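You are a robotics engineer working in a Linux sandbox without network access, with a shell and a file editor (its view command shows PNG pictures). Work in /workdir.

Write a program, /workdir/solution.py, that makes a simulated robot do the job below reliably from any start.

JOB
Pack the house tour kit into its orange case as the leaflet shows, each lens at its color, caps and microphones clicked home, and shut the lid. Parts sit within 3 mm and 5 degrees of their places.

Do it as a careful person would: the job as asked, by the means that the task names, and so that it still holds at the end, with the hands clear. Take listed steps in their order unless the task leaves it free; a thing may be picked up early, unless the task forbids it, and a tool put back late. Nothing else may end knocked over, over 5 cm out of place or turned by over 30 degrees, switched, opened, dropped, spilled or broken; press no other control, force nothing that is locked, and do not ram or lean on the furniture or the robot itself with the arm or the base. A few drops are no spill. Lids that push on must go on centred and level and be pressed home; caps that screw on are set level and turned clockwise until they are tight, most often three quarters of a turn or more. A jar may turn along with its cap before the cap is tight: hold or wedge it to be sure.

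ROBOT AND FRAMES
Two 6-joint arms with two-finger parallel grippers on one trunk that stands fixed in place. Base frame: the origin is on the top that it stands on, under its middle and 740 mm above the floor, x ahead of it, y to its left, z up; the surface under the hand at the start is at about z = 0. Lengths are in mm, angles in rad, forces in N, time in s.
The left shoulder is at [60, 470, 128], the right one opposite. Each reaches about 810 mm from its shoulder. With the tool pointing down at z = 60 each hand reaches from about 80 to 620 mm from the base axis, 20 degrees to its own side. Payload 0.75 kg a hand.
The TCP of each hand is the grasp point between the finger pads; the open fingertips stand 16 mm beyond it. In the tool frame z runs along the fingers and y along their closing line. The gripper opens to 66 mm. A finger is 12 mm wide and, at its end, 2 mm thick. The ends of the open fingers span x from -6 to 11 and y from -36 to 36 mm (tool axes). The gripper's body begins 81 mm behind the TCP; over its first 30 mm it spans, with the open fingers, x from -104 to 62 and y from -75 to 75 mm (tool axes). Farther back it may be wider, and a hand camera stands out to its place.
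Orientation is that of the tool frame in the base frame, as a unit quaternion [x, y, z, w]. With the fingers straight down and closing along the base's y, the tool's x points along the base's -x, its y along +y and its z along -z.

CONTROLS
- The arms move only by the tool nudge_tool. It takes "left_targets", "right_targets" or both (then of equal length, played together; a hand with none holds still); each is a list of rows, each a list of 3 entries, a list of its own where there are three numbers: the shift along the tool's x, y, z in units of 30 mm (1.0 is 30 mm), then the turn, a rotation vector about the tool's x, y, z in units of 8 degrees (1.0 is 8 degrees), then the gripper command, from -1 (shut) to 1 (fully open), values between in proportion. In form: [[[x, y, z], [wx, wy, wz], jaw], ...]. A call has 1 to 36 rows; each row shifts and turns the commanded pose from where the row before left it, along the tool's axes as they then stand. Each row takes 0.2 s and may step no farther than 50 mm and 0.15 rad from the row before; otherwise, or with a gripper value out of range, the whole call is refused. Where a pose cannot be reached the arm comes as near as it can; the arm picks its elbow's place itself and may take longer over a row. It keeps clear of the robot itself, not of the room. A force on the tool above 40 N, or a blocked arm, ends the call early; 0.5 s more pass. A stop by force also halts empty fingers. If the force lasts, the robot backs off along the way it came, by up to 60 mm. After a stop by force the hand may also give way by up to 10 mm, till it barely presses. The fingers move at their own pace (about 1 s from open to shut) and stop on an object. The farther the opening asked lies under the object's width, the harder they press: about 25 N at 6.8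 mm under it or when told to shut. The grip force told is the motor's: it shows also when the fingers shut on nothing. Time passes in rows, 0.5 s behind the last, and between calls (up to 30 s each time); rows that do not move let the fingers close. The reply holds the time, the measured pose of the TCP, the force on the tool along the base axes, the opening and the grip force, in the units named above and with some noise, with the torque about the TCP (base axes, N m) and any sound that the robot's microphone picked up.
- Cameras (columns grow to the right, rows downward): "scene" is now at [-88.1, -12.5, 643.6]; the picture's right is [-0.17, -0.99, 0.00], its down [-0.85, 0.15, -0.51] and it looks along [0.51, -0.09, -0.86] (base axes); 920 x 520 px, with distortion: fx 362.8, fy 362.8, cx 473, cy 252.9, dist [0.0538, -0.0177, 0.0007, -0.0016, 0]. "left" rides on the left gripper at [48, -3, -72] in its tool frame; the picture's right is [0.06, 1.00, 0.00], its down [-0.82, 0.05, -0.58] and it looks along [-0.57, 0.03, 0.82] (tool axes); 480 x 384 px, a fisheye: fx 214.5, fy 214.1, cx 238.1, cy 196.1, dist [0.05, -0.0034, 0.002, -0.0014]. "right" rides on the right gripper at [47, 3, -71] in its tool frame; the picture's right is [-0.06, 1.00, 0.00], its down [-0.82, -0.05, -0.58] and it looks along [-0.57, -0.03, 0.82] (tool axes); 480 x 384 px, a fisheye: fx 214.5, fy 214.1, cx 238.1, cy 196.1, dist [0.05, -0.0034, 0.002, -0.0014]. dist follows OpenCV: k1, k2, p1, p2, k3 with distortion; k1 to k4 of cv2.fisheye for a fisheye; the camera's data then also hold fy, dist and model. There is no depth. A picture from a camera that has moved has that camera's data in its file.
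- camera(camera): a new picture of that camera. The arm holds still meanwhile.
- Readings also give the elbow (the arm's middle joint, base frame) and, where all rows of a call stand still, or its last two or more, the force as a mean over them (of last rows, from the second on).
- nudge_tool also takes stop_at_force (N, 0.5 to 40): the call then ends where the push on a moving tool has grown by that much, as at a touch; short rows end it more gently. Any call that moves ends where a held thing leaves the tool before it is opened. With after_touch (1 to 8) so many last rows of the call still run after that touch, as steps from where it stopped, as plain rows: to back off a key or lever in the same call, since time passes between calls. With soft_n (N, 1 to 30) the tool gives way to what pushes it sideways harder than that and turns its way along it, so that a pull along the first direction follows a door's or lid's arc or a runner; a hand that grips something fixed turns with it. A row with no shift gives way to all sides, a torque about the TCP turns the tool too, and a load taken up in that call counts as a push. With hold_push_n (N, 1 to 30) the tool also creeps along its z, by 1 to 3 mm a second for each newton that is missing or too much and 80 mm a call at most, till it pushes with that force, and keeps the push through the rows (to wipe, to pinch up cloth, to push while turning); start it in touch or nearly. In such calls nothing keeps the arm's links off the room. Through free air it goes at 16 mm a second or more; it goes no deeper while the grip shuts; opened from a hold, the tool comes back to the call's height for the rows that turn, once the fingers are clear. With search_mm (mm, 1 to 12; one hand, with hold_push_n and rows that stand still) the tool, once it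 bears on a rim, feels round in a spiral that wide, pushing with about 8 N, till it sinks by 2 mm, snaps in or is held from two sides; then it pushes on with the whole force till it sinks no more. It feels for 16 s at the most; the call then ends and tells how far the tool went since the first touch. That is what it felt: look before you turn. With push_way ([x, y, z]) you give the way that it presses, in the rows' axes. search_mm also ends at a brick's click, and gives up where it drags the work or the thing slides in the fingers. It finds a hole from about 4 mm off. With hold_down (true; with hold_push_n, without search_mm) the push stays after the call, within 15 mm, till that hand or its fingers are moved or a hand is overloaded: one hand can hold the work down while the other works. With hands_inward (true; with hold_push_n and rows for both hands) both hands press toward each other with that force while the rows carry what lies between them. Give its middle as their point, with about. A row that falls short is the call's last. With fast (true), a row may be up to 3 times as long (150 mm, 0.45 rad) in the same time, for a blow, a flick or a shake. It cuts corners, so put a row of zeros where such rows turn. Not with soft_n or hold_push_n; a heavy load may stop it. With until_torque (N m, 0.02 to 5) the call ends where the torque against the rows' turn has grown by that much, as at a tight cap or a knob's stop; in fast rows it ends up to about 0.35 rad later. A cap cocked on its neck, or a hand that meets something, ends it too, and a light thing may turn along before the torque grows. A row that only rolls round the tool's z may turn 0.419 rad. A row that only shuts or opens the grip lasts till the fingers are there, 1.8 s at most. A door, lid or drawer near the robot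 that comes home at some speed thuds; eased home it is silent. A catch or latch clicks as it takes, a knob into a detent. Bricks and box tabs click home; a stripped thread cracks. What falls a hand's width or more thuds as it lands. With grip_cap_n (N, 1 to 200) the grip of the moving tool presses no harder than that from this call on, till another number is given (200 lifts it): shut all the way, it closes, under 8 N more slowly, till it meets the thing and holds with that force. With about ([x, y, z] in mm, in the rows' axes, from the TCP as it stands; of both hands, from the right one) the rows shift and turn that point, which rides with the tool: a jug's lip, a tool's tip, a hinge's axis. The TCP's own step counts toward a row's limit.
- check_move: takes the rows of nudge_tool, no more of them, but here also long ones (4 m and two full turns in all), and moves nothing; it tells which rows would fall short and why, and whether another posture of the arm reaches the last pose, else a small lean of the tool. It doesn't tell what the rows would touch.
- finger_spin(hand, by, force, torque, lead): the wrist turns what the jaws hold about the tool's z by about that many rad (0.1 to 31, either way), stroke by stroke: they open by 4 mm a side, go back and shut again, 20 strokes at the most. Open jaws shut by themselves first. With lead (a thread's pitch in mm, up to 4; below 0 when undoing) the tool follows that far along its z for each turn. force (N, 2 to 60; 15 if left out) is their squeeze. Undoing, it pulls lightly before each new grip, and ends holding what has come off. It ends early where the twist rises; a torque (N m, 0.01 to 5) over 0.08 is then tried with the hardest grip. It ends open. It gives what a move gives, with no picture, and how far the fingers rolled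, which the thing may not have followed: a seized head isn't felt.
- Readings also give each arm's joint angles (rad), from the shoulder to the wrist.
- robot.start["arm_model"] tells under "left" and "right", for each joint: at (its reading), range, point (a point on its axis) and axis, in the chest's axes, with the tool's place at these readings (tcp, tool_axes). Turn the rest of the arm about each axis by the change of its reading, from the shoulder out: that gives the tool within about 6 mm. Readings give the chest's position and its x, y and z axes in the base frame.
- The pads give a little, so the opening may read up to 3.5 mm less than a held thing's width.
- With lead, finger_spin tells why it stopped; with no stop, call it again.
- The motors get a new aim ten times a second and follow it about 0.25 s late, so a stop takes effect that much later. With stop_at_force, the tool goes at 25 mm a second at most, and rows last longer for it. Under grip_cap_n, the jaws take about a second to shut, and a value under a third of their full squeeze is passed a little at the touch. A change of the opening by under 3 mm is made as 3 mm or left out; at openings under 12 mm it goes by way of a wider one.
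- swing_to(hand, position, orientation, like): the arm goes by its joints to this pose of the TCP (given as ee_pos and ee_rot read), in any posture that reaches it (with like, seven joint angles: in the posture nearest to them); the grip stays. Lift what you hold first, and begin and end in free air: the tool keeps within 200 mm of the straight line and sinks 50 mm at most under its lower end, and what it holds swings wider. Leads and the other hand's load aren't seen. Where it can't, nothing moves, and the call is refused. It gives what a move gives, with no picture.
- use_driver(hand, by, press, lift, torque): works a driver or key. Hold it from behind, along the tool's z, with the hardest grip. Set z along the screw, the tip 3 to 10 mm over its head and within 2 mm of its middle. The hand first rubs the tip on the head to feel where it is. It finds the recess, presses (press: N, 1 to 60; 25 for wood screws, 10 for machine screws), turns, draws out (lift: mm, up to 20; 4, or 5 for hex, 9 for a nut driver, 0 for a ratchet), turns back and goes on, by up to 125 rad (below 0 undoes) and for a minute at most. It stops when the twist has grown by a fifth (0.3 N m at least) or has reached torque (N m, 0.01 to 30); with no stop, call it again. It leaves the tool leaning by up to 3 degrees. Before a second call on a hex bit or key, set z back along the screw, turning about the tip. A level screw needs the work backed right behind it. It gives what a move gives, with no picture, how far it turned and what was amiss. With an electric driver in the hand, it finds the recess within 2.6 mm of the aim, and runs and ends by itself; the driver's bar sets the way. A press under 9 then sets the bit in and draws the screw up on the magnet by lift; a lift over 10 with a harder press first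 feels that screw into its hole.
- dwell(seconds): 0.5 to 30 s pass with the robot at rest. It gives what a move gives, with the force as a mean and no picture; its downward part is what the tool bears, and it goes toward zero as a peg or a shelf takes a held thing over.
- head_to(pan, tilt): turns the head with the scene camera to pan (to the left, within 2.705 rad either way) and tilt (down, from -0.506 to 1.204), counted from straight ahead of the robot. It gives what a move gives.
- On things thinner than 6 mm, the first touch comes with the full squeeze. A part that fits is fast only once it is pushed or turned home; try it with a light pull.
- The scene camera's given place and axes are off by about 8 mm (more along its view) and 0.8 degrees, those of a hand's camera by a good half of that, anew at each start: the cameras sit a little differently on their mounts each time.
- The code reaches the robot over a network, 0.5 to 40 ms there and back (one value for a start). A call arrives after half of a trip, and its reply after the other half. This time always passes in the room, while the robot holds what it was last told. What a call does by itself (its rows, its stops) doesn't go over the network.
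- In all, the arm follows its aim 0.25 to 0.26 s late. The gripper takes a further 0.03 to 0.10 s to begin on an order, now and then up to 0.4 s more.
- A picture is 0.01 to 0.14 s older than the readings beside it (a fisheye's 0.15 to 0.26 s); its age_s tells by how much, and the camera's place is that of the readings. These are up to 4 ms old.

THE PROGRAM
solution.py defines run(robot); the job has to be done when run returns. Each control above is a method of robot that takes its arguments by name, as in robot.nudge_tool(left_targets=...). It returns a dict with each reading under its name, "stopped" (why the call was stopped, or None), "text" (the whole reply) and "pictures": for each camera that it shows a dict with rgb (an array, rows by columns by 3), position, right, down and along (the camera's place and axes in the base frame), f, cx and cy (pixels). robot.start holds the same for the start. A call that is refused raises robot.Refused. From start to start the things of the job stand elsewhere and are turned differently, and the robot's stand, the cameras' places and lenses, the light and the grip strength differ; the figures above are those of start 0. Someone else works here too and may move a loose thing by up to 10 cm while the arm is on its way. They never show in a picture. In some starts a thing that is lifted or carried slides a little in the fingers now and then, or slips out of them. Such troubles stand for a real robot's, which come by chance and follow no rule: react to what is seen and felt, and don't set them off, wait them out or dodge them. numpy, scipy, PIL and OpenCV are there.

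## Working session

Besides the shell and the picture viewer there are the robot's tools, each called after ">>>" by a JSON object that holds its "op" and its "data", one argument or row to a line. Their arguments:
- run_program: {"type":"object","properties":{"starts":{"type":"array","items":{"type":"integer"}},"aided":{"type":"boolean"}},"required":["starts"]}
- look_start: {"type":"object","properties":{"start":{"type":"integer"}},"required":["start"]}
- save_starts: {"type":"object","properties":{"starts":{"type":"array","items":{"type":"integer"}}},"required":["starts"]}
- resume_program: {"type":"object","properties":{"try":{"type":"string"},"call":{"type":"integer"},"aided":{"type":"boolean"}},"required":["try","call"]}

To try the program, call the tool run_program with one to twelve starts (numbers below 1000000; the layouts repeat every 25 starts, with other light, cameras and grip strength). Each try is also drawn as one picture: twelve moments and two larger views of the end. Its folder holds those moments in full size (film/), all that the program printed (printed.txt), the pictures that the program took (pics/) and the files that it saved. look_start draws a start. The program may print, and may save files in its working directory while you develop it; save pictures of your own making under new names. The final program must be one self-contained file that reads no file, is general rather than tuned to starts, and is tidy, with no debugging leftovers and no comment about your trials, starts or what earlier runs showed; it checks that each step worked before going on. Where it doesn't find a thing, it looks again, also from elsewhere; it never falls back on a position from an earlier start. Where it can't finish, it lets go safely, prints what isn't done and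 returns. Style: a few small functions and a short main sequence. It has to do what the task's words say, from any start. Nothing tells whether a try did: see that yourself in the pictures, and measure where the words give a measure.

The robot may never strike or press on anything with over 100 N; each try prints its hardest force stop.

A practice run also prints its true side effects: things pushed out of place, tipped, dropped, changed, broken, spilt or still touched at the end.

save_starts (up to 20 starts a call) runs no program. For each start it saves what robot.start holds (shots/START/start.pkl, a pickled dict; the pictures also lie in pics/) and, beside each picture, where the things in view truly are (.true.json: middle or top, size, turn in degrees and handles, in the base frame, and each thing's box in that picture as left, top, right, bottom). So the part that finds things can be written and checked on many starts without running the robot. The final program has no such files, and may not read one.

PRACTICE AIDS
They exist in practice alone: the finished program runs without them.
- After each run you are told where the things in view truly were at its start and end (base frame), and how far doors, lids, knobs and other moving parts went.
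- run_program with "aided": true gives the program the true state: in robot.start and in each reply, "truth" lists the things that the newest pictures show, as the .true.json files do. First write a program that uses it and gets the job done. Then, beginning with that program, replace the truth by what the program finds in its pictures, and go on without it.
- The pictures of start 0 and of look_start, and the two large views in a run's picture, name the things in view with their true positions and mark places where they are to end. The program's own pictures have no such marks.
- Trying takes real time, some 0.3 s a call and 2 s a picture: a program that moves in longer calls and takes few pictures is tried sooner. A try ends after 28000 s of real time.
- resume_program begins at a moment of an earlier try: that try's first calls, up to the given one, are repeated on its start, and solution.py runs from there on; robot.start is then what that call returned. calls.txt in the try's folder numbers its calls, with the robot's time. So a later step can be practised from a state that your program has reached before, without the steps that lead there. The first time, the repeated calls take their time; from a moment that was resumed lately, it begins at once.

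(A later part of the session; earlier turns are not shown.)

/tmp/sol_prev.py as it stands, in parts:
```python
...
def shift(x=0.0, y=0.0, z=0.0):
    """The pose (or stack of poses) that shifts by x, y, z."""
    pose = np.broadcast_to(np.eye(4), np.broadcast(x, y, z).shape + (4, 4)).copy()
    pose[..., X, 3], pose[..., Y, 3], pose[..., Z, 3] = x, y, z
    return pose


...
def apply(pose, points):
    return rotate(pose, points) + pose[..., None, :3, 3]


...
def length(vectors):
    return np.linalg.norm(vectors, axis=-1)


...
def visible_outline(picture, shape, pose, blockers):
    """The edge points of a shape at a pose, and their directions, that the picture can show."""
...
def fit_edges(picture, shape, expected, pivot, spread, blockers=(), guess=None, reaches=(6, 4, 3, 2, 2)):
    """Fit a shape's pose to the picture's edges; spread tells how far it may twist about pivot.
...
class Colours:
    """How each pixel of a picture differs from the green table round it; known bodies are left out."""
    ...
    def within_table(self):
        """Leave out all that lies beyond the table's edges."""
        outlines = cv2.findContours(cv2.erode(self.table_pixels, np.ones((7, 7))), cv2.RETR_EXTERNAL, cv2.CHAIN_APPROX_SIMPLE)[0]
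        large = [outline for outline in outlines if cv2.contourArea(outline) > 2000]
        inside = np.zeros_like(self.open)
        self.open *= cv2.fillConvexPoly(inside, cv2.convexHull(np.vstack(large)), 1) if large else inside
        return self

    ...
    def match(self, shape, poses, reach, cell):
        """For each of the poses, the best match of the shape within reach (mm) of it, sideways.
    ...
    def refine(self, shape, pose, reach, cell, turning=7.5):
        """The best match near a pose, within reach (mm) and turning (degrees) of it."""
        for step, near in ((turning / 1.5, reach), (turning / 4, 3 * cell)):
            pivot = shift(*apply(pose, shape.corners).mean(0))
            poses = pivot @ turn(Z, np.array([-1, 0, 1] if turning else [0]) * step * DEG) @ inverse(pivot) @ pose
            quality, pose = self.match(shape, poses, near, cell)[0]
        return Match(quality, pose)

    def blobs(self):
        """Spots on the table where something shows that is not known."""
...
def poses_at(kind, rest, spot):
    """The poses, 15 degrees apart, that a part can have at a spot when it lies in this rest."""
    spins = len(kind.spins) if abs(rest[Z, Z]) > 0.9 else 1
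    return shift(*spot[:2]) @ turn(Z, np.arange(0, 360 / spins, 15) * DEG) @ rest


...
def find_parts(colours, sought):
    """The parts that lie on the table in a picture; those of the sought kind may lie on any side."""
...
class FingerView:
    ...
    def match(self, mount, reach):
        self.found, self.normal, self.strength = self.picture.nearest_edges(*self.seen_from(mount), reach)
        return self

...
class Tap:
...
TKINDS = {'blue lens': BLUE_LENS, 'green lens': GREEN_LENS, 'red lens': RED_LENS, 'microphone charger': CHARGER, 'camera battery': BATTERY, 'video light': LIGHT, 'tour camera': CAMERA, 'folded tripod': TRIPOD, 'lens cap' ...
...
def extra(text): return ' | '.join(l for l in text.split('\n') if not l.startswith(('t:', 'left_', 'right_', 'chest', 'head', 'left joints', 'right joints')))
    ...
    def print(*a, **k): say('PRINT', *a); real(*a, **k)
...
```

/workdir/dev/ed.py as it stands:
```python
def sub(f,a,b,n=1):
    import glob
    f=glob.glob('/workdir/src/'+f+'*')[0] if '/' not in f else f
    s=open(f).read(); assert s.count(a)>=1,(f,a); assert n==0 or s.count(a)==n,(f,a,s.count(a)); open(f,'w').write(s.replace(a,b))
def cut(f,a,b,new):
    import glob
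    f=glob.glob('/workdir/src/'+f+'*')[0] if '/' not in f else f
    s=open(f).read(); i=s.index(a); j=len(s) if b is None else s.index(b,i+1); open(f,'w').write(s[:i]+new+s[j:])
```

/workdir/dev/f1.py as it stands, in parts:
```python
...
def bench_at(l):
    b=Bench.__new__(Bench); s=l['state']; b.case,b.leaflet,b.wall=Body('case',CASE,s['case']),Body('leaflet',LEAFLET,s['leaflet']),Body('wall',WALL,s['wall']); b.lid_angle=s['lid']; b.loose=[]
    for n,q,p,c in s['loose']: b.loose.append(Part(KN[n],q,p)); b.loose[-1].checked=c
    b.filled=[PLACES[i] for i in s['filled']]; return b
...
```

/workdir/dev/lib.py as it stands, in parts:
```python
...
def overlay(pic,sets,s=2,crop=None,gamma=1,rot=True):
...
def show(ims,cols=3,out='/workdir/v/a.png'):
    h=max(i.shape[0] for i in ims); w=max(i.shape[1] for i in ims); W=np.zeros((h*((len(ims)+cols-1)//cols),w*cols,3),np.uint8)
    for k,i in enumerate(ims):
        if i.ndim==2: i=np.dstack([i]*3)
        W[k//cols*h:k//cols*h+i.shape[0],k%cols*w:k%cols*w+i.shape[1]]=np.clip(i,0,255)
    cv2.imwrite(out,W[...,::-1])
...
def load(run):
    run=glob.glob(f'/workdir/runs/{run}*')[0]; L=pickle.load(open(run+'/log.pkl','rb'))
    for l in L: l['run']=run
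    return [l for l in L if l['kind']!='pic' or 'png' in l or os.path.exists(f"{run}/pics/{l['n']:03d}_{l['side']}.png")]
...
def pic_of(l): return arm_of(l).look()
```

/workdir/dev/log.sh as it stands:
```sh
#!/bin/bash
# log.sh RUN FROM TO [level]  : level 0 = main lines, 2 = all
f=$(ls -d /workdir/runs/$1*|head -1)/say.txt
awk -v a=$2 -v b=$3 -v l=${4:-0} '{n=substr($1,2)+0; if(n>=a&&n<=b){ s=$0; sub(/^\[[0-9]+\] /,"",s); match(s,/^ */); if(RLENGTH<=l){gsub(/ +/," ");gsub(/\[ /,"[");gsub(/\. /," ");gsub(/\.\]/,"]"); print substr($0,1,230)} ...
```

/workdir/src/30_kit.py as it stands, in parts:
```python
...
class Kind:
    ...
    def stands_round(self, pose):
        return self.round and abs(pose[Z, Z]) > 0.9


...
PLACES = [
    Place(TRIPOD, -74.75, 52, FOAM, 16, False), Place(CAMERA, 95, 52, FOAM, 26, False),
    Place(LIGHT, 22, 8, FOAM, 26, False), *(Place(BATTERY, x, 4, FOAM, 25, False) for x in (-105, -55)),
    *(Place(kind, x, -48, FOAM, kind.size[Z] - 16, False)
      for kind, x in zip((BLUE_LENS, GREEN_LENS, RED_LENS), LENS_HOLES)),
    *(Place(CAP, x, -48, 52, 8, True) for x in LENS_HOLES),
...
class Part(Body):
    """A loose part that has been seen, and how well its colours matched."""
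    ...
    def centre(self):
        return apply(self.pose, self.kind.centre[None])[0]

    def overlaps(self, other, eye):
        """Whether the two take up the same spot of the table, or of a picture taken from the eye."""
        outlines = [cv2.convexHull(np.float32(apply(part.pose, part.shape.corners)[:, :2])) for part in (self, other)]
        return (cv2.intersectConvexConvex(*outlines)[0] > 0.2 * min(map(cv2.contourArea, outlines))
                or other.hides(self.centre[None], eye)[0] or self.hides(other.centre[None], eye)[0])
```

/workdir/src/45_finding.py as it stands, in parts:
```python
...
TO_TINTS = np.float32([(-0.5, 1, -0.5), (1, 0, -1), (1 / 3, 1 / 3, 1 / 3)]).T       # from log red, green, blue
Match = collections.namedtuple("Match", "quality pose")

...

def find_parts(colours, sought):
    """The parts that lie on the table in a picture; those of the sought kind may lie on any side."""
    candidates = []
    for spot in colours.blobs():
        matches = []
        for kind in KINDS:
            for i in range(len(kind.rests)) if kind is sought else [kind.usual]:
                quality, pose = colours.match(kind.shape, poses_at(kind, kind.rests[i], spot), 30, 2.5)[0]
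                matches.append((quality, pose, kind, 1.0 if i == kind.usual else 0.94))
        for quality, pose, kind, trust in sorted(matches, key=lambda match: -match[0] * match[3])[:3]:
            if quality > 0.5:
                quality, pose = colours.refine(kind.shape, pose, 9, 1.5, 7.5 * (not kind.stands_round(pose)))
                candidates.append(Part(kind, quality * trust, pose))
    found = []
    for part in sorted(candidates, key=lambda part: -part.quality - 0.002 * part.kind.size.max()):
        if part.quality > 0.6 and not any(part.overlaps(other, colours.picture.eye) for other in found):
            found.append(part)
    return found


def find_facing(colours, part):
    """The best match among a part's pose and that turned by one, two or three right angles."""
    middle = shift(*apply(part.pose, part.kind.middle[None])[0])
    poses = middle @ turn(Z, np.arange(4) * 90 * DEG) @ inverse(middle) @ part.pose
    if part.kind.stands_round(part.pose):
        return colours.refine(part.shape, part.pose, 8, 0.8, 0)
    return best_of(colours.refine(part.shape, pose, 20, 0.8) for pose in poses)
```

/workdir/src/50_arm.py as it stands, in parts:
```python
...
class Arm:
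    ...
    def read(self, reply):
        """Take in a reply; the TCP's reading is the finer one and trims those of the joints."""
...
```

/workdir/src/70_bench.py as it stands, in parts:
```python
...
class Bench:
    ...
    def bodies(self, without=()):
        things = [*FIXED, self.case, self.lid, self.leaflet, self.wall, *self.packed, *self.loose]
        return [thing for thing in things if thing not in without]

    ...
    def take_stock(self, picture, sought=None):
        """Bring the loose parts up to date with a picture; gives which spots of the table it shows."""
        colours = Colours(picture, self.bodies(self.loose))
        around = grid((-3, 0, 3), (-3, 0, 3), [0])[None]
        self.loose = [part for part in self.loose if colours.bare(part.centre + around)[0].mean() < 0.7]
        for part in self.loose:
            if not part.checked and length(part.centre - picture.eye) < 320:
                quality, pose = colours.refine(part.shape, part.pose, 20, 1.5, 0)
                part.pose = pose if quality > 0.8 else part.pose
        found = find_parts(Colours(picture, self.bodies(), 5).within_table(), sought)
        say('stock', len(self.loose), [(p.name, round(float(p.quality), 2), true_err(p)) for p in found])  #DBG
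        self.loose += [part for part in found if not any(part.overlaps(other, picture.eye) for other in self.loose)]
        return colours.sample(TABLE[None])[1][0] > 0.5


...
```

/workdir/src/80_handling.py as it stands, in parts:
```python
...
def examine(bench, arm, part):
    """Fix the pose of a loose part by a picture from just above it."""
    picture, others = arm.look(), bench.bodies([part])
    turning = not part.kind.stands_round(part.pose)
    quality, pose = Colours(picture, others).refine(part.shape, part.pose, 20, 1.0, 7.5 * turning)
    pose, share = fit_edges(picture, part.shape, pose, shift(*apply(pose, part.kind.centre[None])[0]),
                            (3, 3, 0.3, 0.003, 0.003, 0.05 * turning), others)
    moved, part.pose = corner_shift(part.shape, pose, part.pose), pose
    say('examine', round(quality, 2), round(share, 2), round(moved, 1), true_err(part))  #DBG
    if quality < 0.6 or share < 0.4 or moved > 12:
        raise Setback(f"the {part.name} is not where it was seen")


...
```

```bash
cd /workdir && cat > dev/f3.py <<'EOF'
import pickle,numpy as np
R=pickle.load(open('/workdir/dev/f2.pkl','rb')); print(len(R))
for w in (0,.2,.3,.4,.6,1):
    best=[max(r,key=lambda c:c[1]+w*c[2]) for r in R]; has=[any(c[3] for c in r) for r in R]
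    s=np.array([(b[1]+w*b[2])/(1+w) for b in best]); ok=np.array([bool(b[3]) for b in best])
    print(w,'wrong though available',sum(h and not o for h,o in zip(has,ok)),'true pct',np.percentile(s[ok],(0,2,5,25,50)).round(2),'false',np.sort(s[~ok]).round(2))
EOF
python3 dev/f3.py
```

```text
368
0 wrong though available 19 true pct [0.57 0.66 0.69 0.81 0.86] false [0.51 0.58 0.62 0.62 0.67 0.68 0.68 0.68 0.68 0.68 0.68 0.69 0.69 0.69
 0.69 0.7  0.7  0.7  0.7  0.71 0.71 0.71 0.71 0.71 0.71 0.71 0.71 0.71
 0.72 0.72 0.72 0.72 0.72 0.72 0.72 0.72 0.72 0.73 0.73 0.73 0.73 0.73
 0.73 0.73 0.73 0.73 0.73 0.73 0.73 0.73 0.74 0.74 0.74 0.74 0.74 0.74
 0.74 0.74 0.74 0.74 0.75 0.75 0.75 0.75 0.75 0.75 0.75 0.75 0.75 0.75
 0.75 0.75 0.75 0.75 0.76 0.76 0.76 0.76 0.76 0.77 0.77 0.77 0.77 0.77
 0.77 0.77 0.77 0.78 0.78 0.78 0.78 0.78 0.78 0.78 0.78 0.78 0.78 0.79
 0.79 0.79 0.79 0.79 0.79 0.79 0.79 0.79 0.8  0.8  0.8  0.8  0.8  0.8
 0.8  0.8  0.8  0.8  0.8  0.8  0.8  0.8  0.8  0.81 0.81 0.81 0.81 0.81
 0.81 0.82 0.82 0.82 0.82 0.82 0.82 0.84 0.85 0.85 0.87]
0.2 wrong though available 12 true pct [0.62 0.68 0.7  0.8  0.85] false [0.48 0.52 0.53 0.58 0.61 0.61 0.62 0.62 0.62 0.63 0.63 0.63 0.64 0.64
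 0.64 0.64 0.64 0.64 0.64 0.65 0.65 0.65 0.65 0.65 0.65 0.65 0.66 0.66
 0.66 0.66 0.66 0.66 0.66 0.66 0.66 0.66 0.66 0.66 0.66 0.66 0.66 0.66
 0.66 0.66 0.66 0.66 0.66 0.67 0.67 0.67 0.67 0.67 0.67 0.67 0.68 0.68
 0.68 0.68 0.68 0.68 0.68 0.68 0.68 0.68 0.68 0.68 0.69 0.69 0.69 0.69
 0.69 0.69 0.69 0.69 0.7  0.7  0.7  0.7  0.7  0.7  0.7  0.7  0.7  0.7
 0.7  0.7  0.71 0.71 0.71 0.71 0.71 0.71 0.71 0.71 0.72 0.72 0.72 0.72
 0.73 0.73 0.73 0.73 0.74 0.74 0.74 0.74 0.74 0.74 0.74 0.74 0.74 0.74
 0.75 0.75 0.75 0.75 0.75 0.75 0.75 0.76 0.76 0.76 0.76 0.76 0.76 0.77
 0.77 0.8  0.81 0.82]
0.3 wrong though available 11 true pct [0.61 0.69 0.71 0.8  0.85] false [0.47 0.5  0.5  0.54 0.58 0.58 0.59 0.59 0.6  0.61 0.61 0.61 0.62 0.62
 0.62 0.62 0.62 0.62 0.62 0.63 0.63 0.63 0.63 0.63 0.63 0.63 0.63 0.63
 0.63 0.63 0.63 0.63 0.63 0.63 0.64 0.64 0.64 0.64 0.64 0.64 0.64 0.64
 0.64 0.64 0.64 0.64 0.64 0.64 0.65 0.65 0.65 0.65 0.65 0.65 0.65 0.65
 0.65 0.65 0.65 0.66 0.66 0.66 0.66 0.66 0.66 0.66 0.66 0.66 0.66 0.66
 0.67 0.67 0.67 0.67 0.67 0.67 0.67 0.67 0.67 0.68 0.68 0.68 0.68 0.68
 0.68 0.69 0.69 0.69 0.69 0.69 0.69 0.69 0.69 0.69 0.69 0.69 0.69 0.7
 0.71 0.71 0.71 0.71 0.72 0.72 0.72 0.72 0.72 0.72 0.72 0.73 0.73 0.73
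 0.73 0.73 0.73 0.73 0.74 0.74 0.74 0.74 0.74 0.74 0.74 0.75 0.75 0.75
 0.79 0.8  0.81]
0.4 wrong though available 8 true pct [0.6  0.67 0.71 0.79 0.85] false [0.46 0.47 0.48 0.51 0.56 0.56 0.56 0.57 0.58 0.59 0.59 0.59 0.6  0.6
 0.6  0.6  0.6  0.6  0.61 0.61 0.61 0.61 0.61 0.61 0.61 0.61 0.61 0.61
 0.61 0.61 0.61 0.61 0.61 0.61 0.61 0.62 0.62 0.62 0.62 0.62 0.62 0.62
 0.62 0.62 0.62 0.62 0.62 0.63 0.63 0.63 0.63 0.63 0.63 0.63 0.63 0.63
 0.63 0.63 0.63 0.63 0.64 0.64 0.64 0.64 0.64 0.64 0.64 0.64 0.65 0.65
 0.65 0.65 0.65 0.65 0.65 0.65 0.66 0.66 0.66 0.66 0.66 0.67 0.67 0.67
 0.67 0.67 0.67 0.67 0.67 0.67 0.68 0.68 0.68 0.68 0.68 0.68 0.69 0.69
 0.69 0.7  0.7  0.7  0.71 0.71 0.71 0.71 0.71 0.71 0.71 0.71 0.71 0.72
 0.72 0.72 0.72 0.72 0.72 0.72 0.73 0.73 0.73 0.73 0.74 0.74 0.77 0.81]
0.6 wrong though available 7 true pct [0.58 0.63 0.7  0.78 0.85] false [0.42 0.44 0.45 0.46 0.51 0.52 0.53 0.54 0.54 0.56 0.56 0.56 0.56 0.56
 0.56 0.56 0.56 0.56 0.57 0.57 0.57 0.57 0.57 0.57 0.57 0.58 0.58 0.58
 0.58 0.58 0.58 0.58 0.58 0.58 0.58 0.58 0.58 0.58 0.58 0.58 0.58 0.58
 0.59 0.59 0.59 0.59 0.59 0.59 0.59 0.59 0.59 0.59 0.59 0.6  0.6  0.6
 0.6  0.6  0.6  0.6  0.6  0.6  0.61 0.61 0.61 0.61 0.61 0.62 0.62 0.62
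 0.62 0.62 0.63 0.63 0.63 0.63 0.63 0.64 0.64 0.64 0.64 0.64 0.64 0.64
 0.64 0.64 0.65 0.65 0.65 0.65 0.65 0.65 0.66 0.66 0.66 0.66 0.66 0.67
 0.68 0.68 0.68 0.68 0.68 0.68 0.68 0.68 0.68 0.69 0.69 0.69 0.69 0.7
 0.7  0.7  0.7  0.7  0.7  0.7  0.7  0.71 0.72 0.72 0.72 0.74 0.81]
1 wrong though available 3 true pct [0.51 0.56 0.64 0.79 0.84] false [0.35 0.4  0.4  0.43 0.45 0.47 0.49 0.5  0.5  0.5  0.51 0.51 0.51 0.51
 0.51 0.52 0.52 0.52 0.52 0.52 0.52 0.52 0.52 0.52 0.52 0.52 0.53 0.53
 0.53 0.53 0.53 0.53 0.54 0.54 0.54 0.54 0.54 0.54 0.54 0.54 0.54 0.55
 0.55 0.55 0.55 0.55 0.55 0.55 0.55 0.55 0.55 0.55 0.55 0.55 0.56 0.56
 0.56 0.56 0.56 0.56 0.56 0.56 0.57 0.57 0.57 0.58 0.58 0.59 0.59 0.59
 0.59 0.6  0.6  0.6  0.6  0.6  0.6  0.6  0.6  0.6  0.61 0.61 0.62 0.62
 0.62 0.62 0.62 0.62 0.62 0.62 0.62 0.62 0.64 0.64 0.64 0.64 0.64 0.64
 0.64 0.64 0.65 0.65 0.65 0.66 0.66 0.66 0.66 0.66 0.66 0.67 0.67 0.67
 0.67 0.68 0.69 0.7  0.7  0.7  0.7  0.71 0.81]
```

```bash
cd /workdir && cat > dev/f3.py <<'EOF'
import pickle,numpy as np,collections
R=pickle.load(open('/workdir/dev/f2.pkl','rb'))
w=.6
best=[max(r,key=lambda c:c[1]+w*c[2]) for r in R]
print(collections.Counter((b[0],b[4]//50*50) for b in best if not b[3]))
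print([b for b in best if not b[3] and (b[1]+w*b[2])/(1+w)>.66])
print([b for b in best if b[3] and (b[1]+w*b[2])/(1+w)<.72])
EOF
python3 dev/f3.py; grep -c . runs/019_start18/say.txt; grep -n "search\|stock" runs/019_start18/say.txt | sed -n 5,30p | cut -c1-220
```

```text
Counter({('charger', 150): 39, ('microphone', 150): 15, ('charger', 200): 11, ('light', 200): 11, ('charger', 250): 10, ('light', 150): 9, ('tripod', 200): 8, ('microphone', 200): 5, ('light', 100): 3, ('microphone', 300): 3, ('charger', 350): 3, ('tripod', 150): 2, ('charger', 300): 2, ('battery', 150): 1, ('camera', 150): 1, ('light', 350): 1, ('charger', 100): 1})
[('tripod', 0.81, 0.5, np.False_, 160), ('microphone', 0.8, 0.82, False, 316), ('battery', 0.68, 0.72, np.False_, 160), ('light', 0.87, 0.52, False, 142), ('microphone', 0.78, 0.5, False, 317), ('microphone', 0.8, 0.52, False, 319), ('light', 0.8, 0.5, False, 203), ('light', 0.79, 0.46, False, 202), ('light', 0.8, 0.54, False, 204), ('microphone', 0.78, 0.52, np.False_, 217), ('microphone', 0.76, 0.63, np.False_, 216), ('light', 0.8, 0.48, False, 193), ('tripod', 0.78, 0.5, False, 205), ('light', 0.79, 0.56, False, 196), ('light', 0.81, 0.47, False, 178), ('light', 0.81, 0.46, False, 178), ('microphone', 0.74, 0.68, np.False_, 179), ('light', 0.8, 0.53, False, 206), ('light', 0.8, 0.54, False, 206), ('light', 0.8, 0.54, False, 206), ('tripod', 0.79, 0.6, False, 201), ('tripod', 0.79, 0.5, False, 202), ('microphone', 0.77, 0.55, np.False_, 200), ('light', 0.82, 0.5, False, 201), ('tripod', 0.81, 0.57, False, 215), ('charger', 0.79, 0.53, False, 200), ('charger', 0.79, 0.5, False, 200), ('charger', 0.79, 0.5, False, 200)]
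[('light', 0.8, 0.51, np.True_, 164), ('light', 0.78, 0.48, np.True_, 165), ('microphone', 0.75, 0.65, np.True_, 227), ('green lens', 0.57, 0.89, np.True_, 166), ('green lens', 0.71, 0.49, np.True_, 454), ('light', 0.76, 0.63, np.True_, 171), ('microphone', 0.65, 0.46, np.True_, 171), ('microphone', 0.65, 0.5, np.True_, 169), ('microphone', 0.65, 0.48, np.True_, 169), ('microphone', 0.65, 0.46, np.True_, 165), ('microphone', 0.73, 0.59, np.True_, 169), ('cap', 0.61, 0.85, np.True_, 217), ('charger', 0.79, 0.38, np.True_, 171), ('charger', 0.79, 0.42, np.True_, 171), ('charger', 0.81, 0.55, np.True_, 174), ('charger', 0.81, 0.51, np.True_, 174), ('charger', 0.78, 0.49, np.True_, 171)]
1005
236:[245] stock 13 [('camera', 0.93, 'E 2 -2 0 y-0')]
274:[284] stock 12 [('tripod', 0.78, 'E!video light -17 -3 -7 y-2')]
276:[286] stock 12 []
277:[288] search [ 540. -150.   12.] 21.0 True
278:[288] stock 12 []
279:[291] search [540.  30.  12.] 21.0 True
280:[291] stock 12 []
281:[291] search [570. 300.  12.] 21.0 False
282:[291] search [570. 420.  12.] 18.0 False
283:[291] search [600. 480.  12.] 15.0 False
284:[291] search [540. 240.  12.] 13.3 False
285:[291] search [600. 330.  12.] 12.0 False
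286:[291] search [570. 510.  12.] 9.0 False
287:[291] search [570. 210.  12.] 8.3 False
288:[291] search [570. 360.  12.] 8.0 False
289:[291] search [600. 390.  12.] 6.0 False
290:[291] search [630. 300.  12.] 6.0 False
291:[293] search [510. 270.  12.] 5.8 True
292:[293] stock 12 []
293:[296] search [600. 540.  12.] 4.0 True
294:[296] stock 12 [('charger', 0.7, 'E!green lens 108 6 -2 y-23')]
295:[299] search [ 180. -150.   12.] 3.6 True
296:[299] stock 13 []
297:[302] search [-60.  30.  12.] 3.5 True
298:[302] stock 13 []
299:[304] search [570. 150.  12.] 3.5 True
```

```bash
cd /workdir && cat > dev/f4.py <<'EOF'
__name__='x'
exec(open('/workdir/dev/f1.py').read())
ims=[]
for run in sys.argv[1:]:
    for l in load(run):
        if l['kind']!='pic' or l['tag'] not in ('look_at',) or not l['truth'] or 'state' not in l: continue
        b=bench_at(l); b.loose=[]; p=pic_of(l); c=Colours(p,b.bodies(),5).within_table()
        T=[t for t in l['truth'] if t['name'] in TKINDS and t['foot_top_z'][0]<3]
        bad=[f for f in find_parts(c,None) if not T or min(length(f.centre-t['centre']) for t in T)>25]
        if bad:
            print(run,l['n'],[(f.name,round(float(f.quality),2),f.centre.round()) for f in bad],flush=True)
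            ims.append(overlay(p,[visible_outline(p,f.shape,f.pose,[])[0] for f in bad],s=1))
show(ims[:12],4)
EOF
timeout 570 python3 dev/f4.py 019_start18 019_start7 2>&1 | cut -c1-250
```

```text
019_start18 296 [('charger', 0.7, array([430., 390.,  13.]))]
019_start18 304 [('charger', 0.62, array([619., 182.,  13.]))]
019_start18 364 [('charger', 0.61, array([247., 154.,  13.]))]
019_start7 118 [('microphone', 0.8, array([ 316., -406.,    7.]))]
019_start7 1383 [('tripod', 0.79, array([ 119., -182.,   14.])), ('charger', 0.75, array([ 121., -268.,   13.]))]
019_start7 1385 [('charger', 0.77, array([ 282., -303.,   13.]))]
019_start7 1387 [('charger', 0.78, array([ 134., -202.,   13.])), ('charger', 0.74, array([ 124., -276.,   13.]))]
019_start7 1391 [('tripod', 0.78, array([ 215., -229.,   14.])), ('charger', 0.72, array([ 158., -292.,   13.]))]
019_start7 1393 [('tripod', 0.78, array([ 322., -405.,   14.])), ('charger', 0.72, array([ 248., -390.,   13.]))]
019_start7 1395 [('tripod', 0.75, array([ 511., -127.,   14.])), ('charger', 0.75, array([651., 117.,  13.])), ('microphone', 0.77, array([ 568., -143.,    7.]))]
019_start7 1397 [('tripod', 0.77, array([ 606., -163.,   14.])), ('charger', 0.67, array([687., 130.,  13.]))]
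019_start7 1399 [('charger', 0.76, array([ 618., -170.,   13.]))]
019_start7 1402 [('charger', 0.74, array([600., 511.,  13.])), ('tripod', 0.62, array([560., 446.,  14.]))]
019_start7 1407 [('tripod', 0.8, array([615., -91.,  14.]))]
019_start7 1409 [('charger', 0.78, array([221., -57.,  13.]))]
019_start7 1411 [('charger', 0.76, array([ 603., -197.,   13.]))]
019_start7 1423 [('tripod', 0.8, array([ 320., -515.,   14.])), ('charger', 0.76, array([ 241., -502.,   13.]))]
019_start7 1425 [('tripod', 0.79, array([ 305., -335.,   14.])), ('charger', 0.73, array([ 250., -398.,   13.]))]
019_start7 1427 [('charger', 0.8, array([ 188., -209.,   13.])), ('charger', 0.74, array([ 139., -272.,   13.]))]
019_start7 1429 [('tripod', 0.81, array([ 317., -328.,   14.])), ('charger', 0.73, array([ 254., -394.,   13.]))]
019_start7 1431 [('charger', 0.79, array([ 186., -213.,   13.])), ('charger', 0.73, array([ 140., -273.,   13.])), ('microphone', 0.6, array([ 164., -289.,    7.]))]
019_start7 1536 [('charger', 0.69, array([562., 117.,  13.])), ('charger', 0.68, array([645., 118.,  13.])), ('battery', 0.66, array([541., 172.,  20.]))]
019_start7 1553 [('charger', 0.78, array([621., 514.,  13.]))]
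019_start7 1555 [('charger', 0.72, array([564., 515.,  13.]))]
019_start7 1558 [('charger', 0.75, array([567., 117.,  13.])), ('battery', 0.7, array([550., 177.,  20.]))]
019_start7 1561 [('charger', 0.81, array([574., 514.,  13.]))]
```

View /workdir/v/a.png

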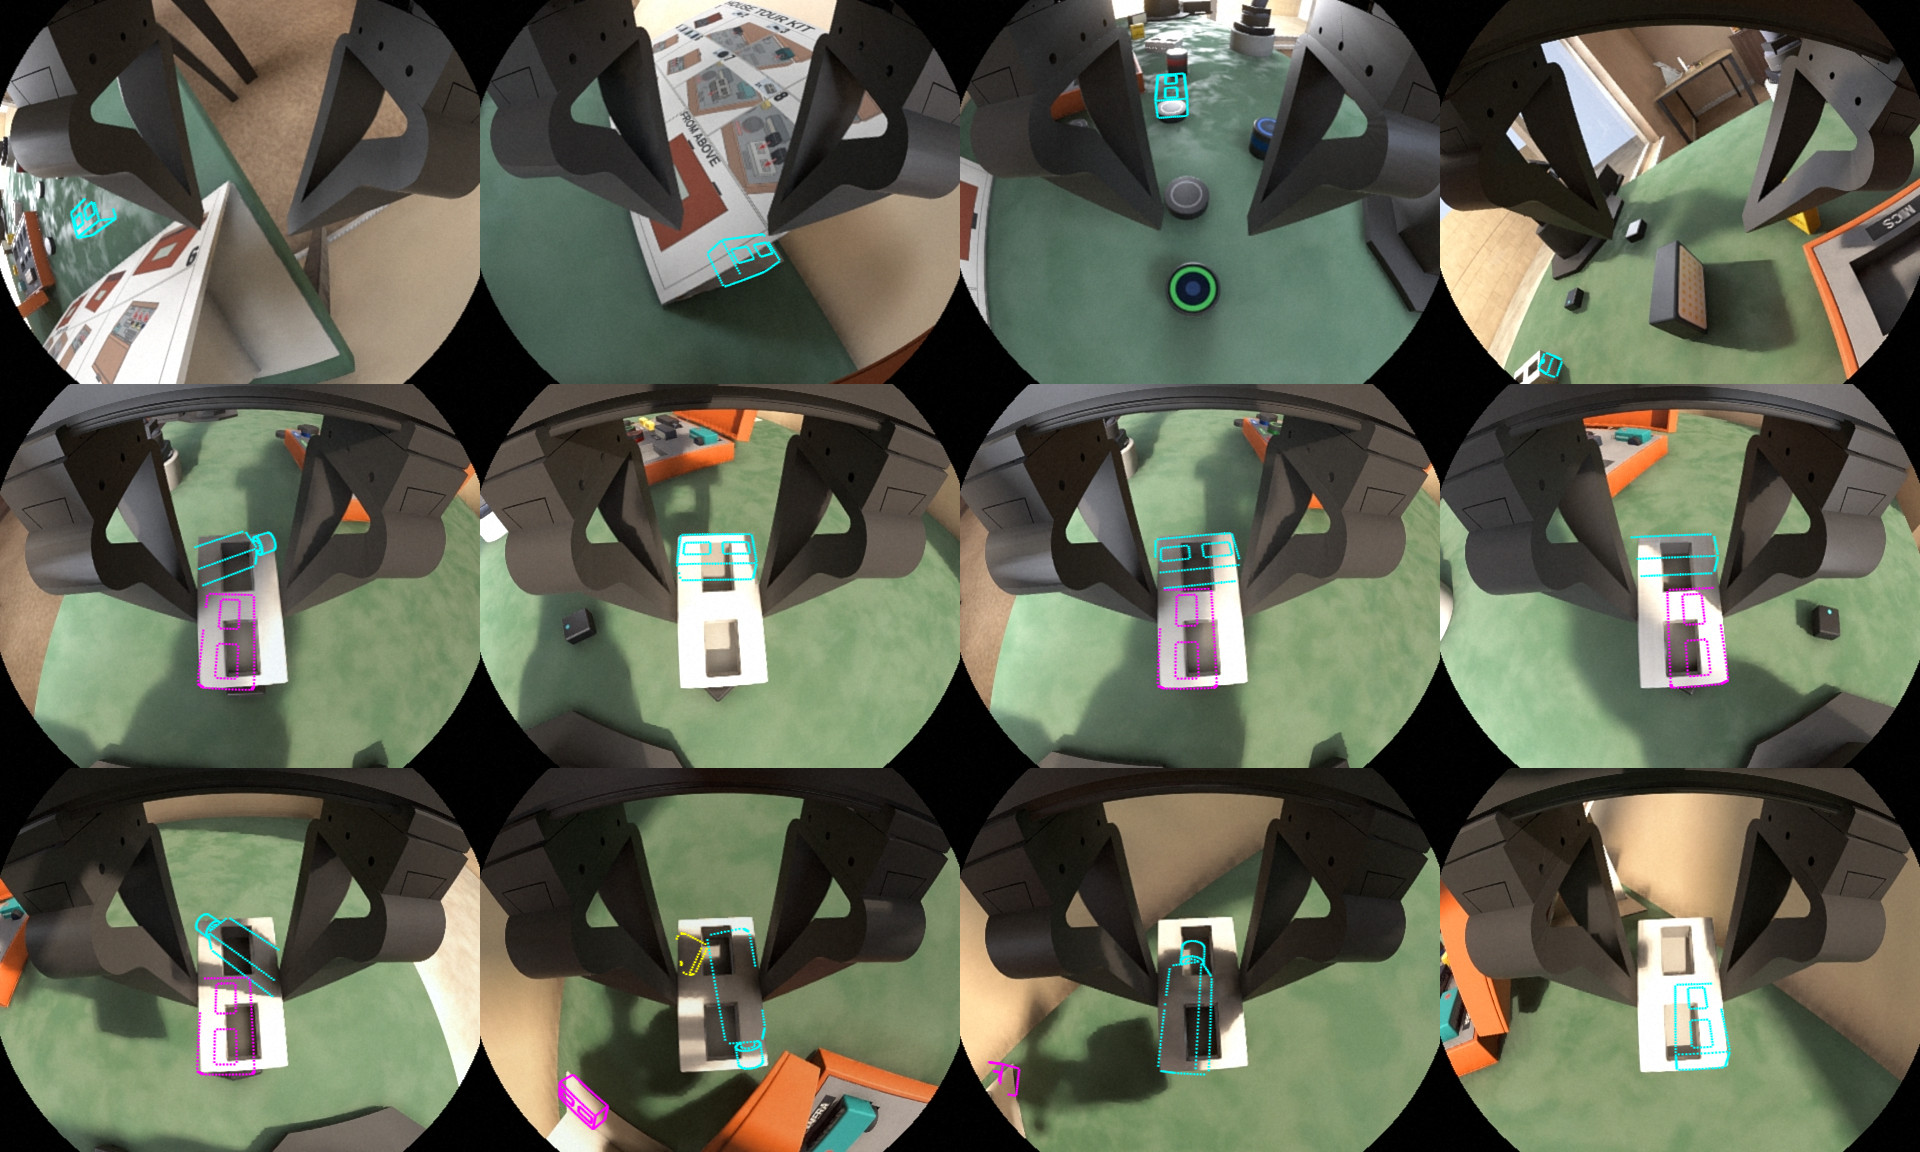

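```bash
cd /workdir && python3 dev/scenetest.py 019_start18 019_start7 019_start6 021_start13 021_start19 021_start3 021_start4 2>&1 | cut -c1-330; cat > /tmp/e.py <<'EOF'
exec(open('/workdir/dev/ed.py').read())
cut('45_','def find_parts','def find_facing','''def fit_on_table(picture, part, pose, blockers):
    """Fit the pose of a part that lies on the table to a picture's edges."""
    pivot, turning = shift(*apply(pose, part.kind.centre[None])[0]), not part.kind.stands_round(pose)
    return fit_edges(picture, part.shape, pose, pivot, (3, 3, 0.3, 0.003, 0.003, 0.05 * turning), blockers)


def find_parts(picture, known, kinds, sought):
    """The parts of these kinds that lie on the table in a picture; those of the sought kind may lie on any side."""
    colours, candidates = Colours(picture, known, 5).within_table(), []
    for spot in colours.blobs():
        matches = []
        for kind in kinds:
            for i in range(len(kind.rests)) if kind is sought else [kind.usual]:
                quality, pose = colours.match(kind.shape, poses_at(kind, kind.rests[i], spot), 30, 2.5)[0]
                matches.append((quality, pose, kind, 1.0 if i == kind.usual else 0.94))
        for quality, pose, kind, trust in sorted(matches, key=lambda match: -match[0] * match[3])[:3]:
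            if quality > 0.5:
                part = Part(kind, *colours.refine(kind.shape, pose, 9, 1.5, 7.5 * (not kind.stands_round(pose))))
                weight = 0.4 if picture.fisheye else EDGEW
                part.quality += weight * (fit_on_table(picture, part, part.pose, known)[1] - part.quality)
                part.quality *= trust
                candidates.append(part)
    found = []
    for part in sorted(candidates, key=lambda part: -part.quality - 0.002 * part.kind.size.max()):
        if part.quality > 0.6 and not any(part.overlaps(other, picture.eye) for other in found):
            found.append(part)
    return found


''')
sub('45_','Match = collections','EDGEW = 0.4\nMatch = collections')
sub('70_','found = find_parts(Colours(picture, self.bodies(), 5).within_table(), sought)','''kinds = list(dict.fromkeys(place.kind for place in PLACES if place not in self.filled))
        found = find_parts(picture, self.bodies(), kinds, sought)''')
cut('80_','    turning = not part.kind.stands_round','    moved, part.pose','''    quality, pose = Colours(picture, others).refine(part.shape, part.pose, 20, 1.0,
                                                    7.5 * (not part.kind.stands_round(part.pose)))
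    pose, share = fit_on_table(picture, part, pose, others)
''')
EOF
python3 /tmp/e.py;  python3 dev/scenetest.py 019_start18 019_start7 019_start6 021_start13 021_start19 021_start3 021_start4 2>&1 | cut -c1-330
```

```text
18 0.9 [-3. 11.  0.] 0 [ 1. 12.  0.] 0 0.82 10 s [0.93, 0.91] 0.79 | BAD charger cap 0.79 [629. 182.  13.] 246 | missed [('green lens', array([322., 384.,  15.]))] 13
7 0.9 [ 3. 15.  0.] 0 [ 9. 23.  0.] 0 0.84 8 s [0.95, 0.93, 0.87] 0.82 | missed [] 14
6 0.89 [14.  8.  0.] 0 [20. 14.  0.] 1 0.86 12 s [0.96, 0.93] 0.61 | BAD charger tripod 0.67 [522. 259.  13.] 101 | BAD charger tripod 0.64 [507. 367.  13.] 99 | BAD charger tripod 0.61 [500. 429.  13.] 142 | missed [('green lens', array([222., 443.,  15.]))] 13
13 0.91 [12.  9.  0.] 0 [12. 11.  0.] 1 0.89 9 s [0.97, 0.89, 0.68] 0.63 | BAD charger tripod 0.63 [404. 119.  13.] 139 | missed [] 14
19 0.9 [-2. -6.  0.] 0 [39.  7.  0.] 0 0.87 8 s [0.94, 0.9] 0.66 | BAD cap tripod 0.83 [358. 409.   6.] 31 | BAD charger cap 0.66 [569. 147.  13.] 255 | missed [('green lens', array([197., 274.,  15.])), ('tripod', array([349., 381.,  14.])), ('cap', array([265., 247.,   6.])), ('cap', array([346., 271.,   6.]))] 10
3 0.91 [6. 4. 0.] 0 [6. 5. 0.] 0 0.82 9 s [0.92, 0.92] 0.82 | missed [('green lens', array([385., 347.,  15.])), ('tripod', array([423., 222.,  14.]))] 12
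4 0.92 [ 1. -9.  0.] 0 [ 9. -8.  0.] 0 0.88 10 s [0.93, 0.89] 0.79 | missed [('green lens', array([205., 414.,  15.])), ('cap', array([396., 151.,   6.]))] 12
18 0.9 [-3. 11.  0.] 0 [ 1. 12.  0.] 0 0.82 12 s [0.88, 0.89] 0.64 | BAD charger cap 0.67 [629. 182.  13.] 246 | BAD microphone cap 0.64 [529. 169.   7.] 145 | missed [('green lens', array([322., 384.,  15.]))] 13
7 0.9 [ 3. 15.  0.] 0 [ 9. 23.  0.] 0 0.84 10 s [0.9, 0.86, 0.86] 0.86 | missed [] 14
6 0.89 [14.  8.  0.] 0 [20. 14.  0.] 1 0.86 12 s [0.95, 0.89, 0.64] 0.63 | BAD light tripod 0.63 [513. 249.  21.] 98 | missed [] 14
13 0.91 [12.  9.  0.] 0 [12. 11.  0.] 1 0.89 9 s [0.95, 0.87, 0.74] 0.74 | missed [] 14
19 0.9 [-2. -6.  0.] 0 [39.  7.  0.] 0 0.87 8 s [0.87, 0.75] 0.67 | BAD charger cap 0.67 [569. 147.  13.] 255 | BAD cap tripod 0.72 [358. 409.   6.] 31 | missed [('green lens', array([197., 274.,  15.])), ('tripod', array([349., 381.,  14.])), ('cap', array([265., 247.,   6.])), ('cap', array([346., 271.,   6.]))] 10
3 0.91 [6. 4. 0.] 0 [6. 5. 0.] 0 0.82 8 s [0.86, 0.85] 0.8 | missed [('green lens', array([385., 347.,  15.])), ('tripod', array([423., 222.,  14.]))] 12
4 0.92 [ 1. -9.  0.] 0 [ 9. -8.  0.] 0 0.88 9 s [0.85, 0.8, 0.69] 0.69 | missed [('cap', array([396., 151.,   6.]))] 13
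```

```bash
cd /workdir && cat > /tmp/e.py <<'EOF'
exec(open('/workdir/dev/ed.py').read())
sub('45_','EDGEW = 0.4\n','')
sub('45_','''                weight = 0.4 if picture.fisheye else EDGEW
                part.quality += weight * (fit_on_table(picture, part, part.pose, known)[1] - part.quality)
                part.quality *= trust
''','''                part.quality = trust * (0.6 * part.quality + 0.4 * fit_on_table(picture, part, part.pose, known)[1])
''')
EOF
python3 /tmp/e.py;  python3 dev/scenetest.py 021_start19 021_start3 2>&1 | cut -c1-30
```

```text
19 0.9 [-2. -6.  0.] 0 [39.  7
3 0.91 [6. 4. 0.] 0 [6. 5. 0.]
```

View /workdir/v/a.png

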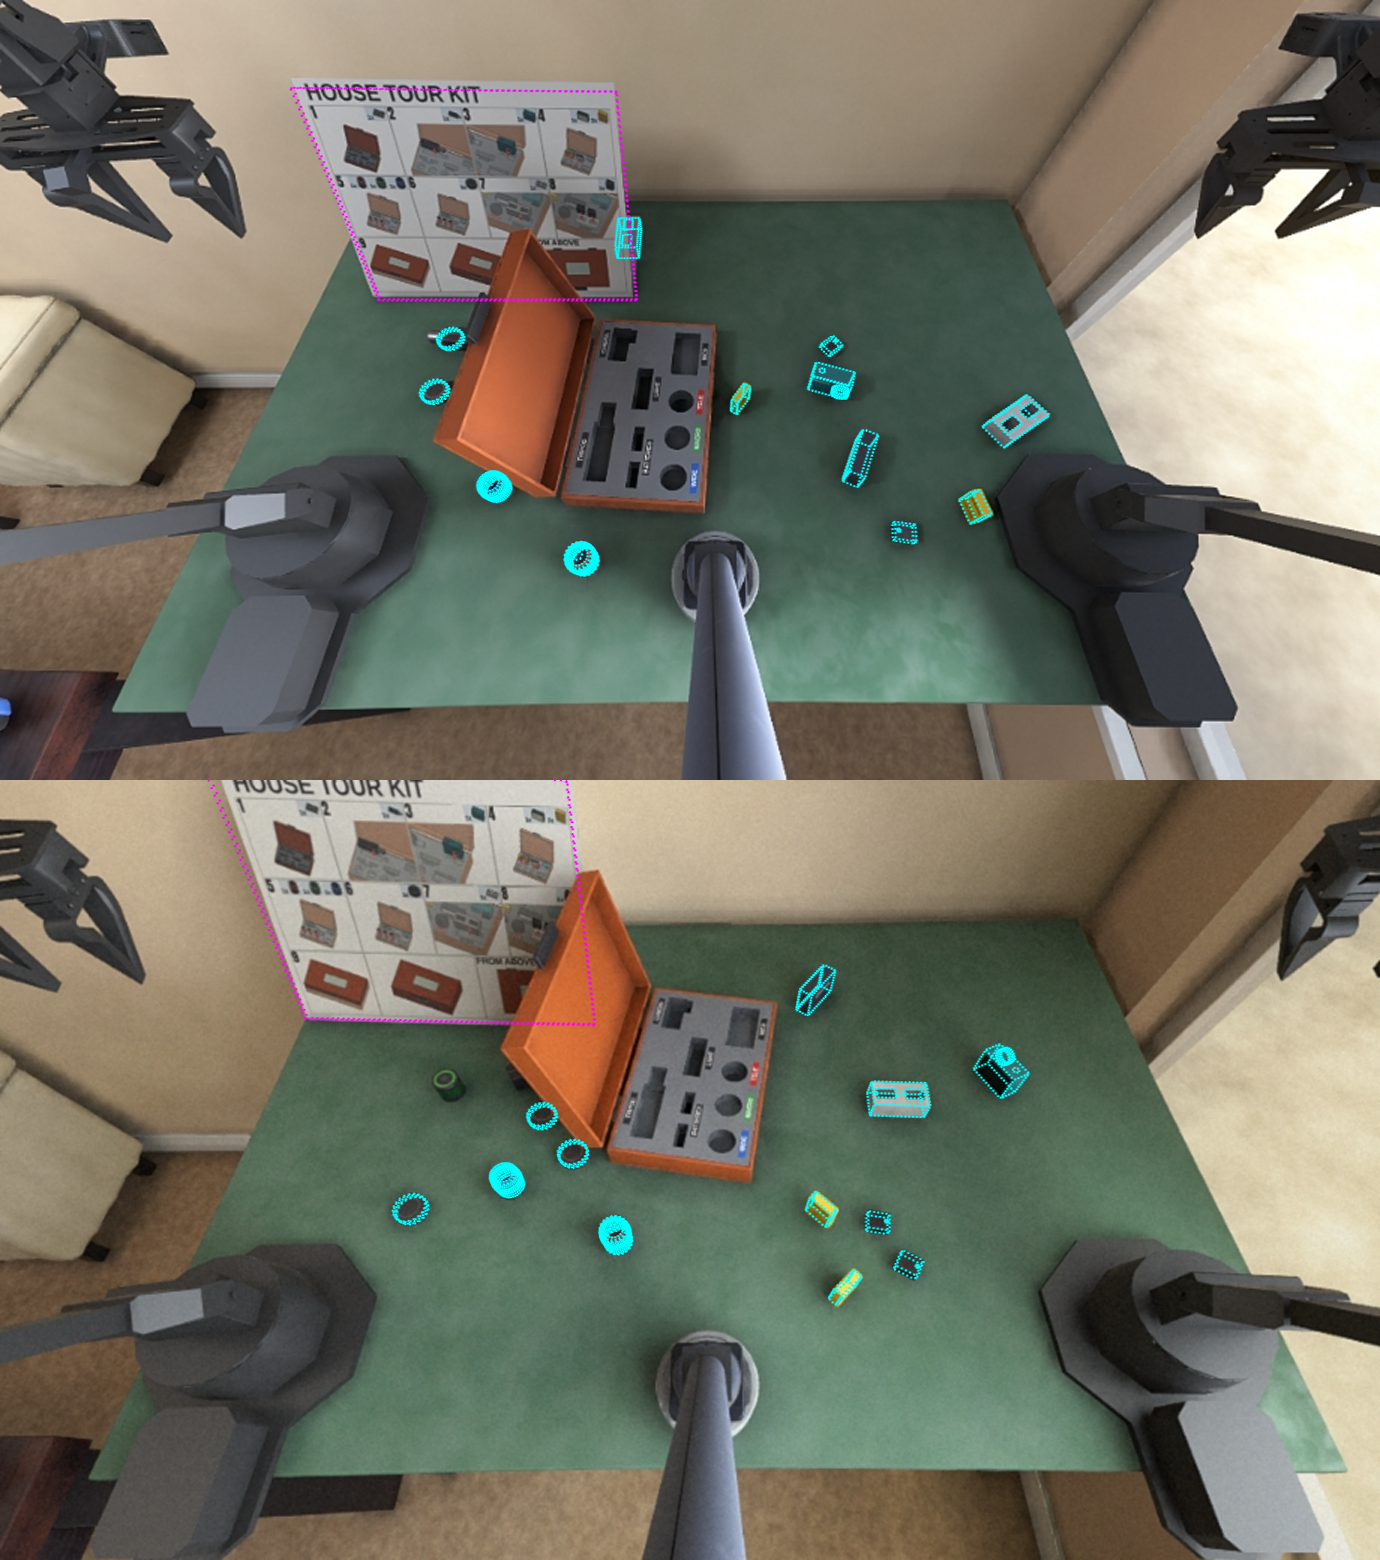

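```bash
cd /workdir && cat > /tmp/t.py <<'EOF'
exec(open('/workdir/dev/all.py').read())
for r in ('021_start4','021_start3','021_start7','021_start13','021_start19'):
    L=[l for l in load(r) if l['kind']=='call']
    print(r,[(l['n'],l['name'],extra(l['reply']['text'])[:90]) for l in L[-25:] if 'heard' in l['reply']['text'] or 'click' in l['reply']['text']], L[-1]['n'])
EOF
python3 /tmp/t.py; dev/log.sh 021_start4 30 999 3 | tail -22
```

```text
021_start4 [(55, 'nudge_tool', 'heard: click')] 60
021_start3 [(56, 'nudge_tool', 'heard: click')] 63
021_start7 [(57, 'nudge_tool', 'heard: click')] 64
021_start13 [(54, 'nudge_tool', 'heard: click')] 61
021_start19 [(58, 'nudge_tool', 'heard: click')] 65
[31] right 0.85 2.4 [-1.6 -0.6 0.4 3.4 0.5 0.8]
[33] right 0.9 2.9 [-1.6 -0.4 0.3 3.4 0.5 0.8]
[35] right 0.92 3.2 [-1.6 -0.5 0.4 3.4 0.5 0.8]
[35] leaflet [457.6 396.5 0 ]
[35] stock 0 [('charger', 0.94, 'E 2 -1 0 y1'), ('tripod', 0.91, 'E 5 -1 -0 y-1'), ('battery', 0.97, 'E 3 -1 0 y1'), ('battery', 0.96, 'E 2 -0 0 y1'), ('light', 0.91, 'E 2 -1 0 y-3'), ('microphone', 0.95, 'E 3 1 -0 y0'), ('blue le
[35] sweep 0 8.76 7.5 -22.5
[35] lowest 17
[40] lid 0.81 [2 -1.5 3.9]
[41] home [-1.9 -1.8 -2.8]
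[42] home [-0.2 -0.8 -3 ]
[43] sink 4.0 [-0.1 0.1 -4 ] 0.6 
[44] sink 7.0 [-0.2 0.5 -6.3] -0.3 
[46] tab 59.8
[48] lid [3 0.9 0.9] 59.8 
[50] lid [-1 0.2 -0.8] 59.8 .1
[52] lid [1.3 0.4 -0.4] 59.8 
[54] lid end [0.1 -85.1 112.1] 59.8
[56] ight_joint angles: [-0.072, -0.459, 0.0, 1.745, -0.058, 1.798, -0.014]
```

```bash
cd /workdir && cat > /tmp/t.py <<'EOF'
exec(open('/workdir/dev/all.py').read())
L=[l for l in load('021_start4') if l['kind']=='call' and l['name']=='camera']
print(L[3]['reply'].keys()); print(L[3]['reply']['text'][:700])
import collections,re
c=collections.Counter()
for r in sorted(glob.glob('/workdir/runs/01[4-9]*')+glob.glob('/workdir/runs/02*')):
    try: L=load(r.split('/')[-1])
    except Exception as e: continue
    for l in L:
        if l['kind']=='call':
            for m in re.findall('heard:.*',l['reply']['text']): c[l['name'],m]+=1
            if l['reply'].get('stopped'): c['STOP',re.sub('[0-9.]+','#',l['reply']['stopped'])[:100]]+=1
for k,v in c.items(): print(k,v)
EOF
python3 /tmp/t.py
```

```text
dict_keys(['stopped', 'text', 'taken', 'truth'])
taken
('STOP', 'stopped in row # (right hand): the force on the tool passed its limit at # N (the readings are from ') 1
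('STOP', 'stopped in row # (right hand): the force on the tool changed by as much as was asked; the commanded ') 16
('STOP', 'stopped in row # (left hand): the force on the tool changed by as much as was asked; the commanded p') 49
('nudge_tool', 'heard: snap') 5
('STOP', 'stopped in row # (left hand): the held thing left the tool; the commanded pose is now the measured o') 1
('nudge_tool', 'heard: click') 5
```

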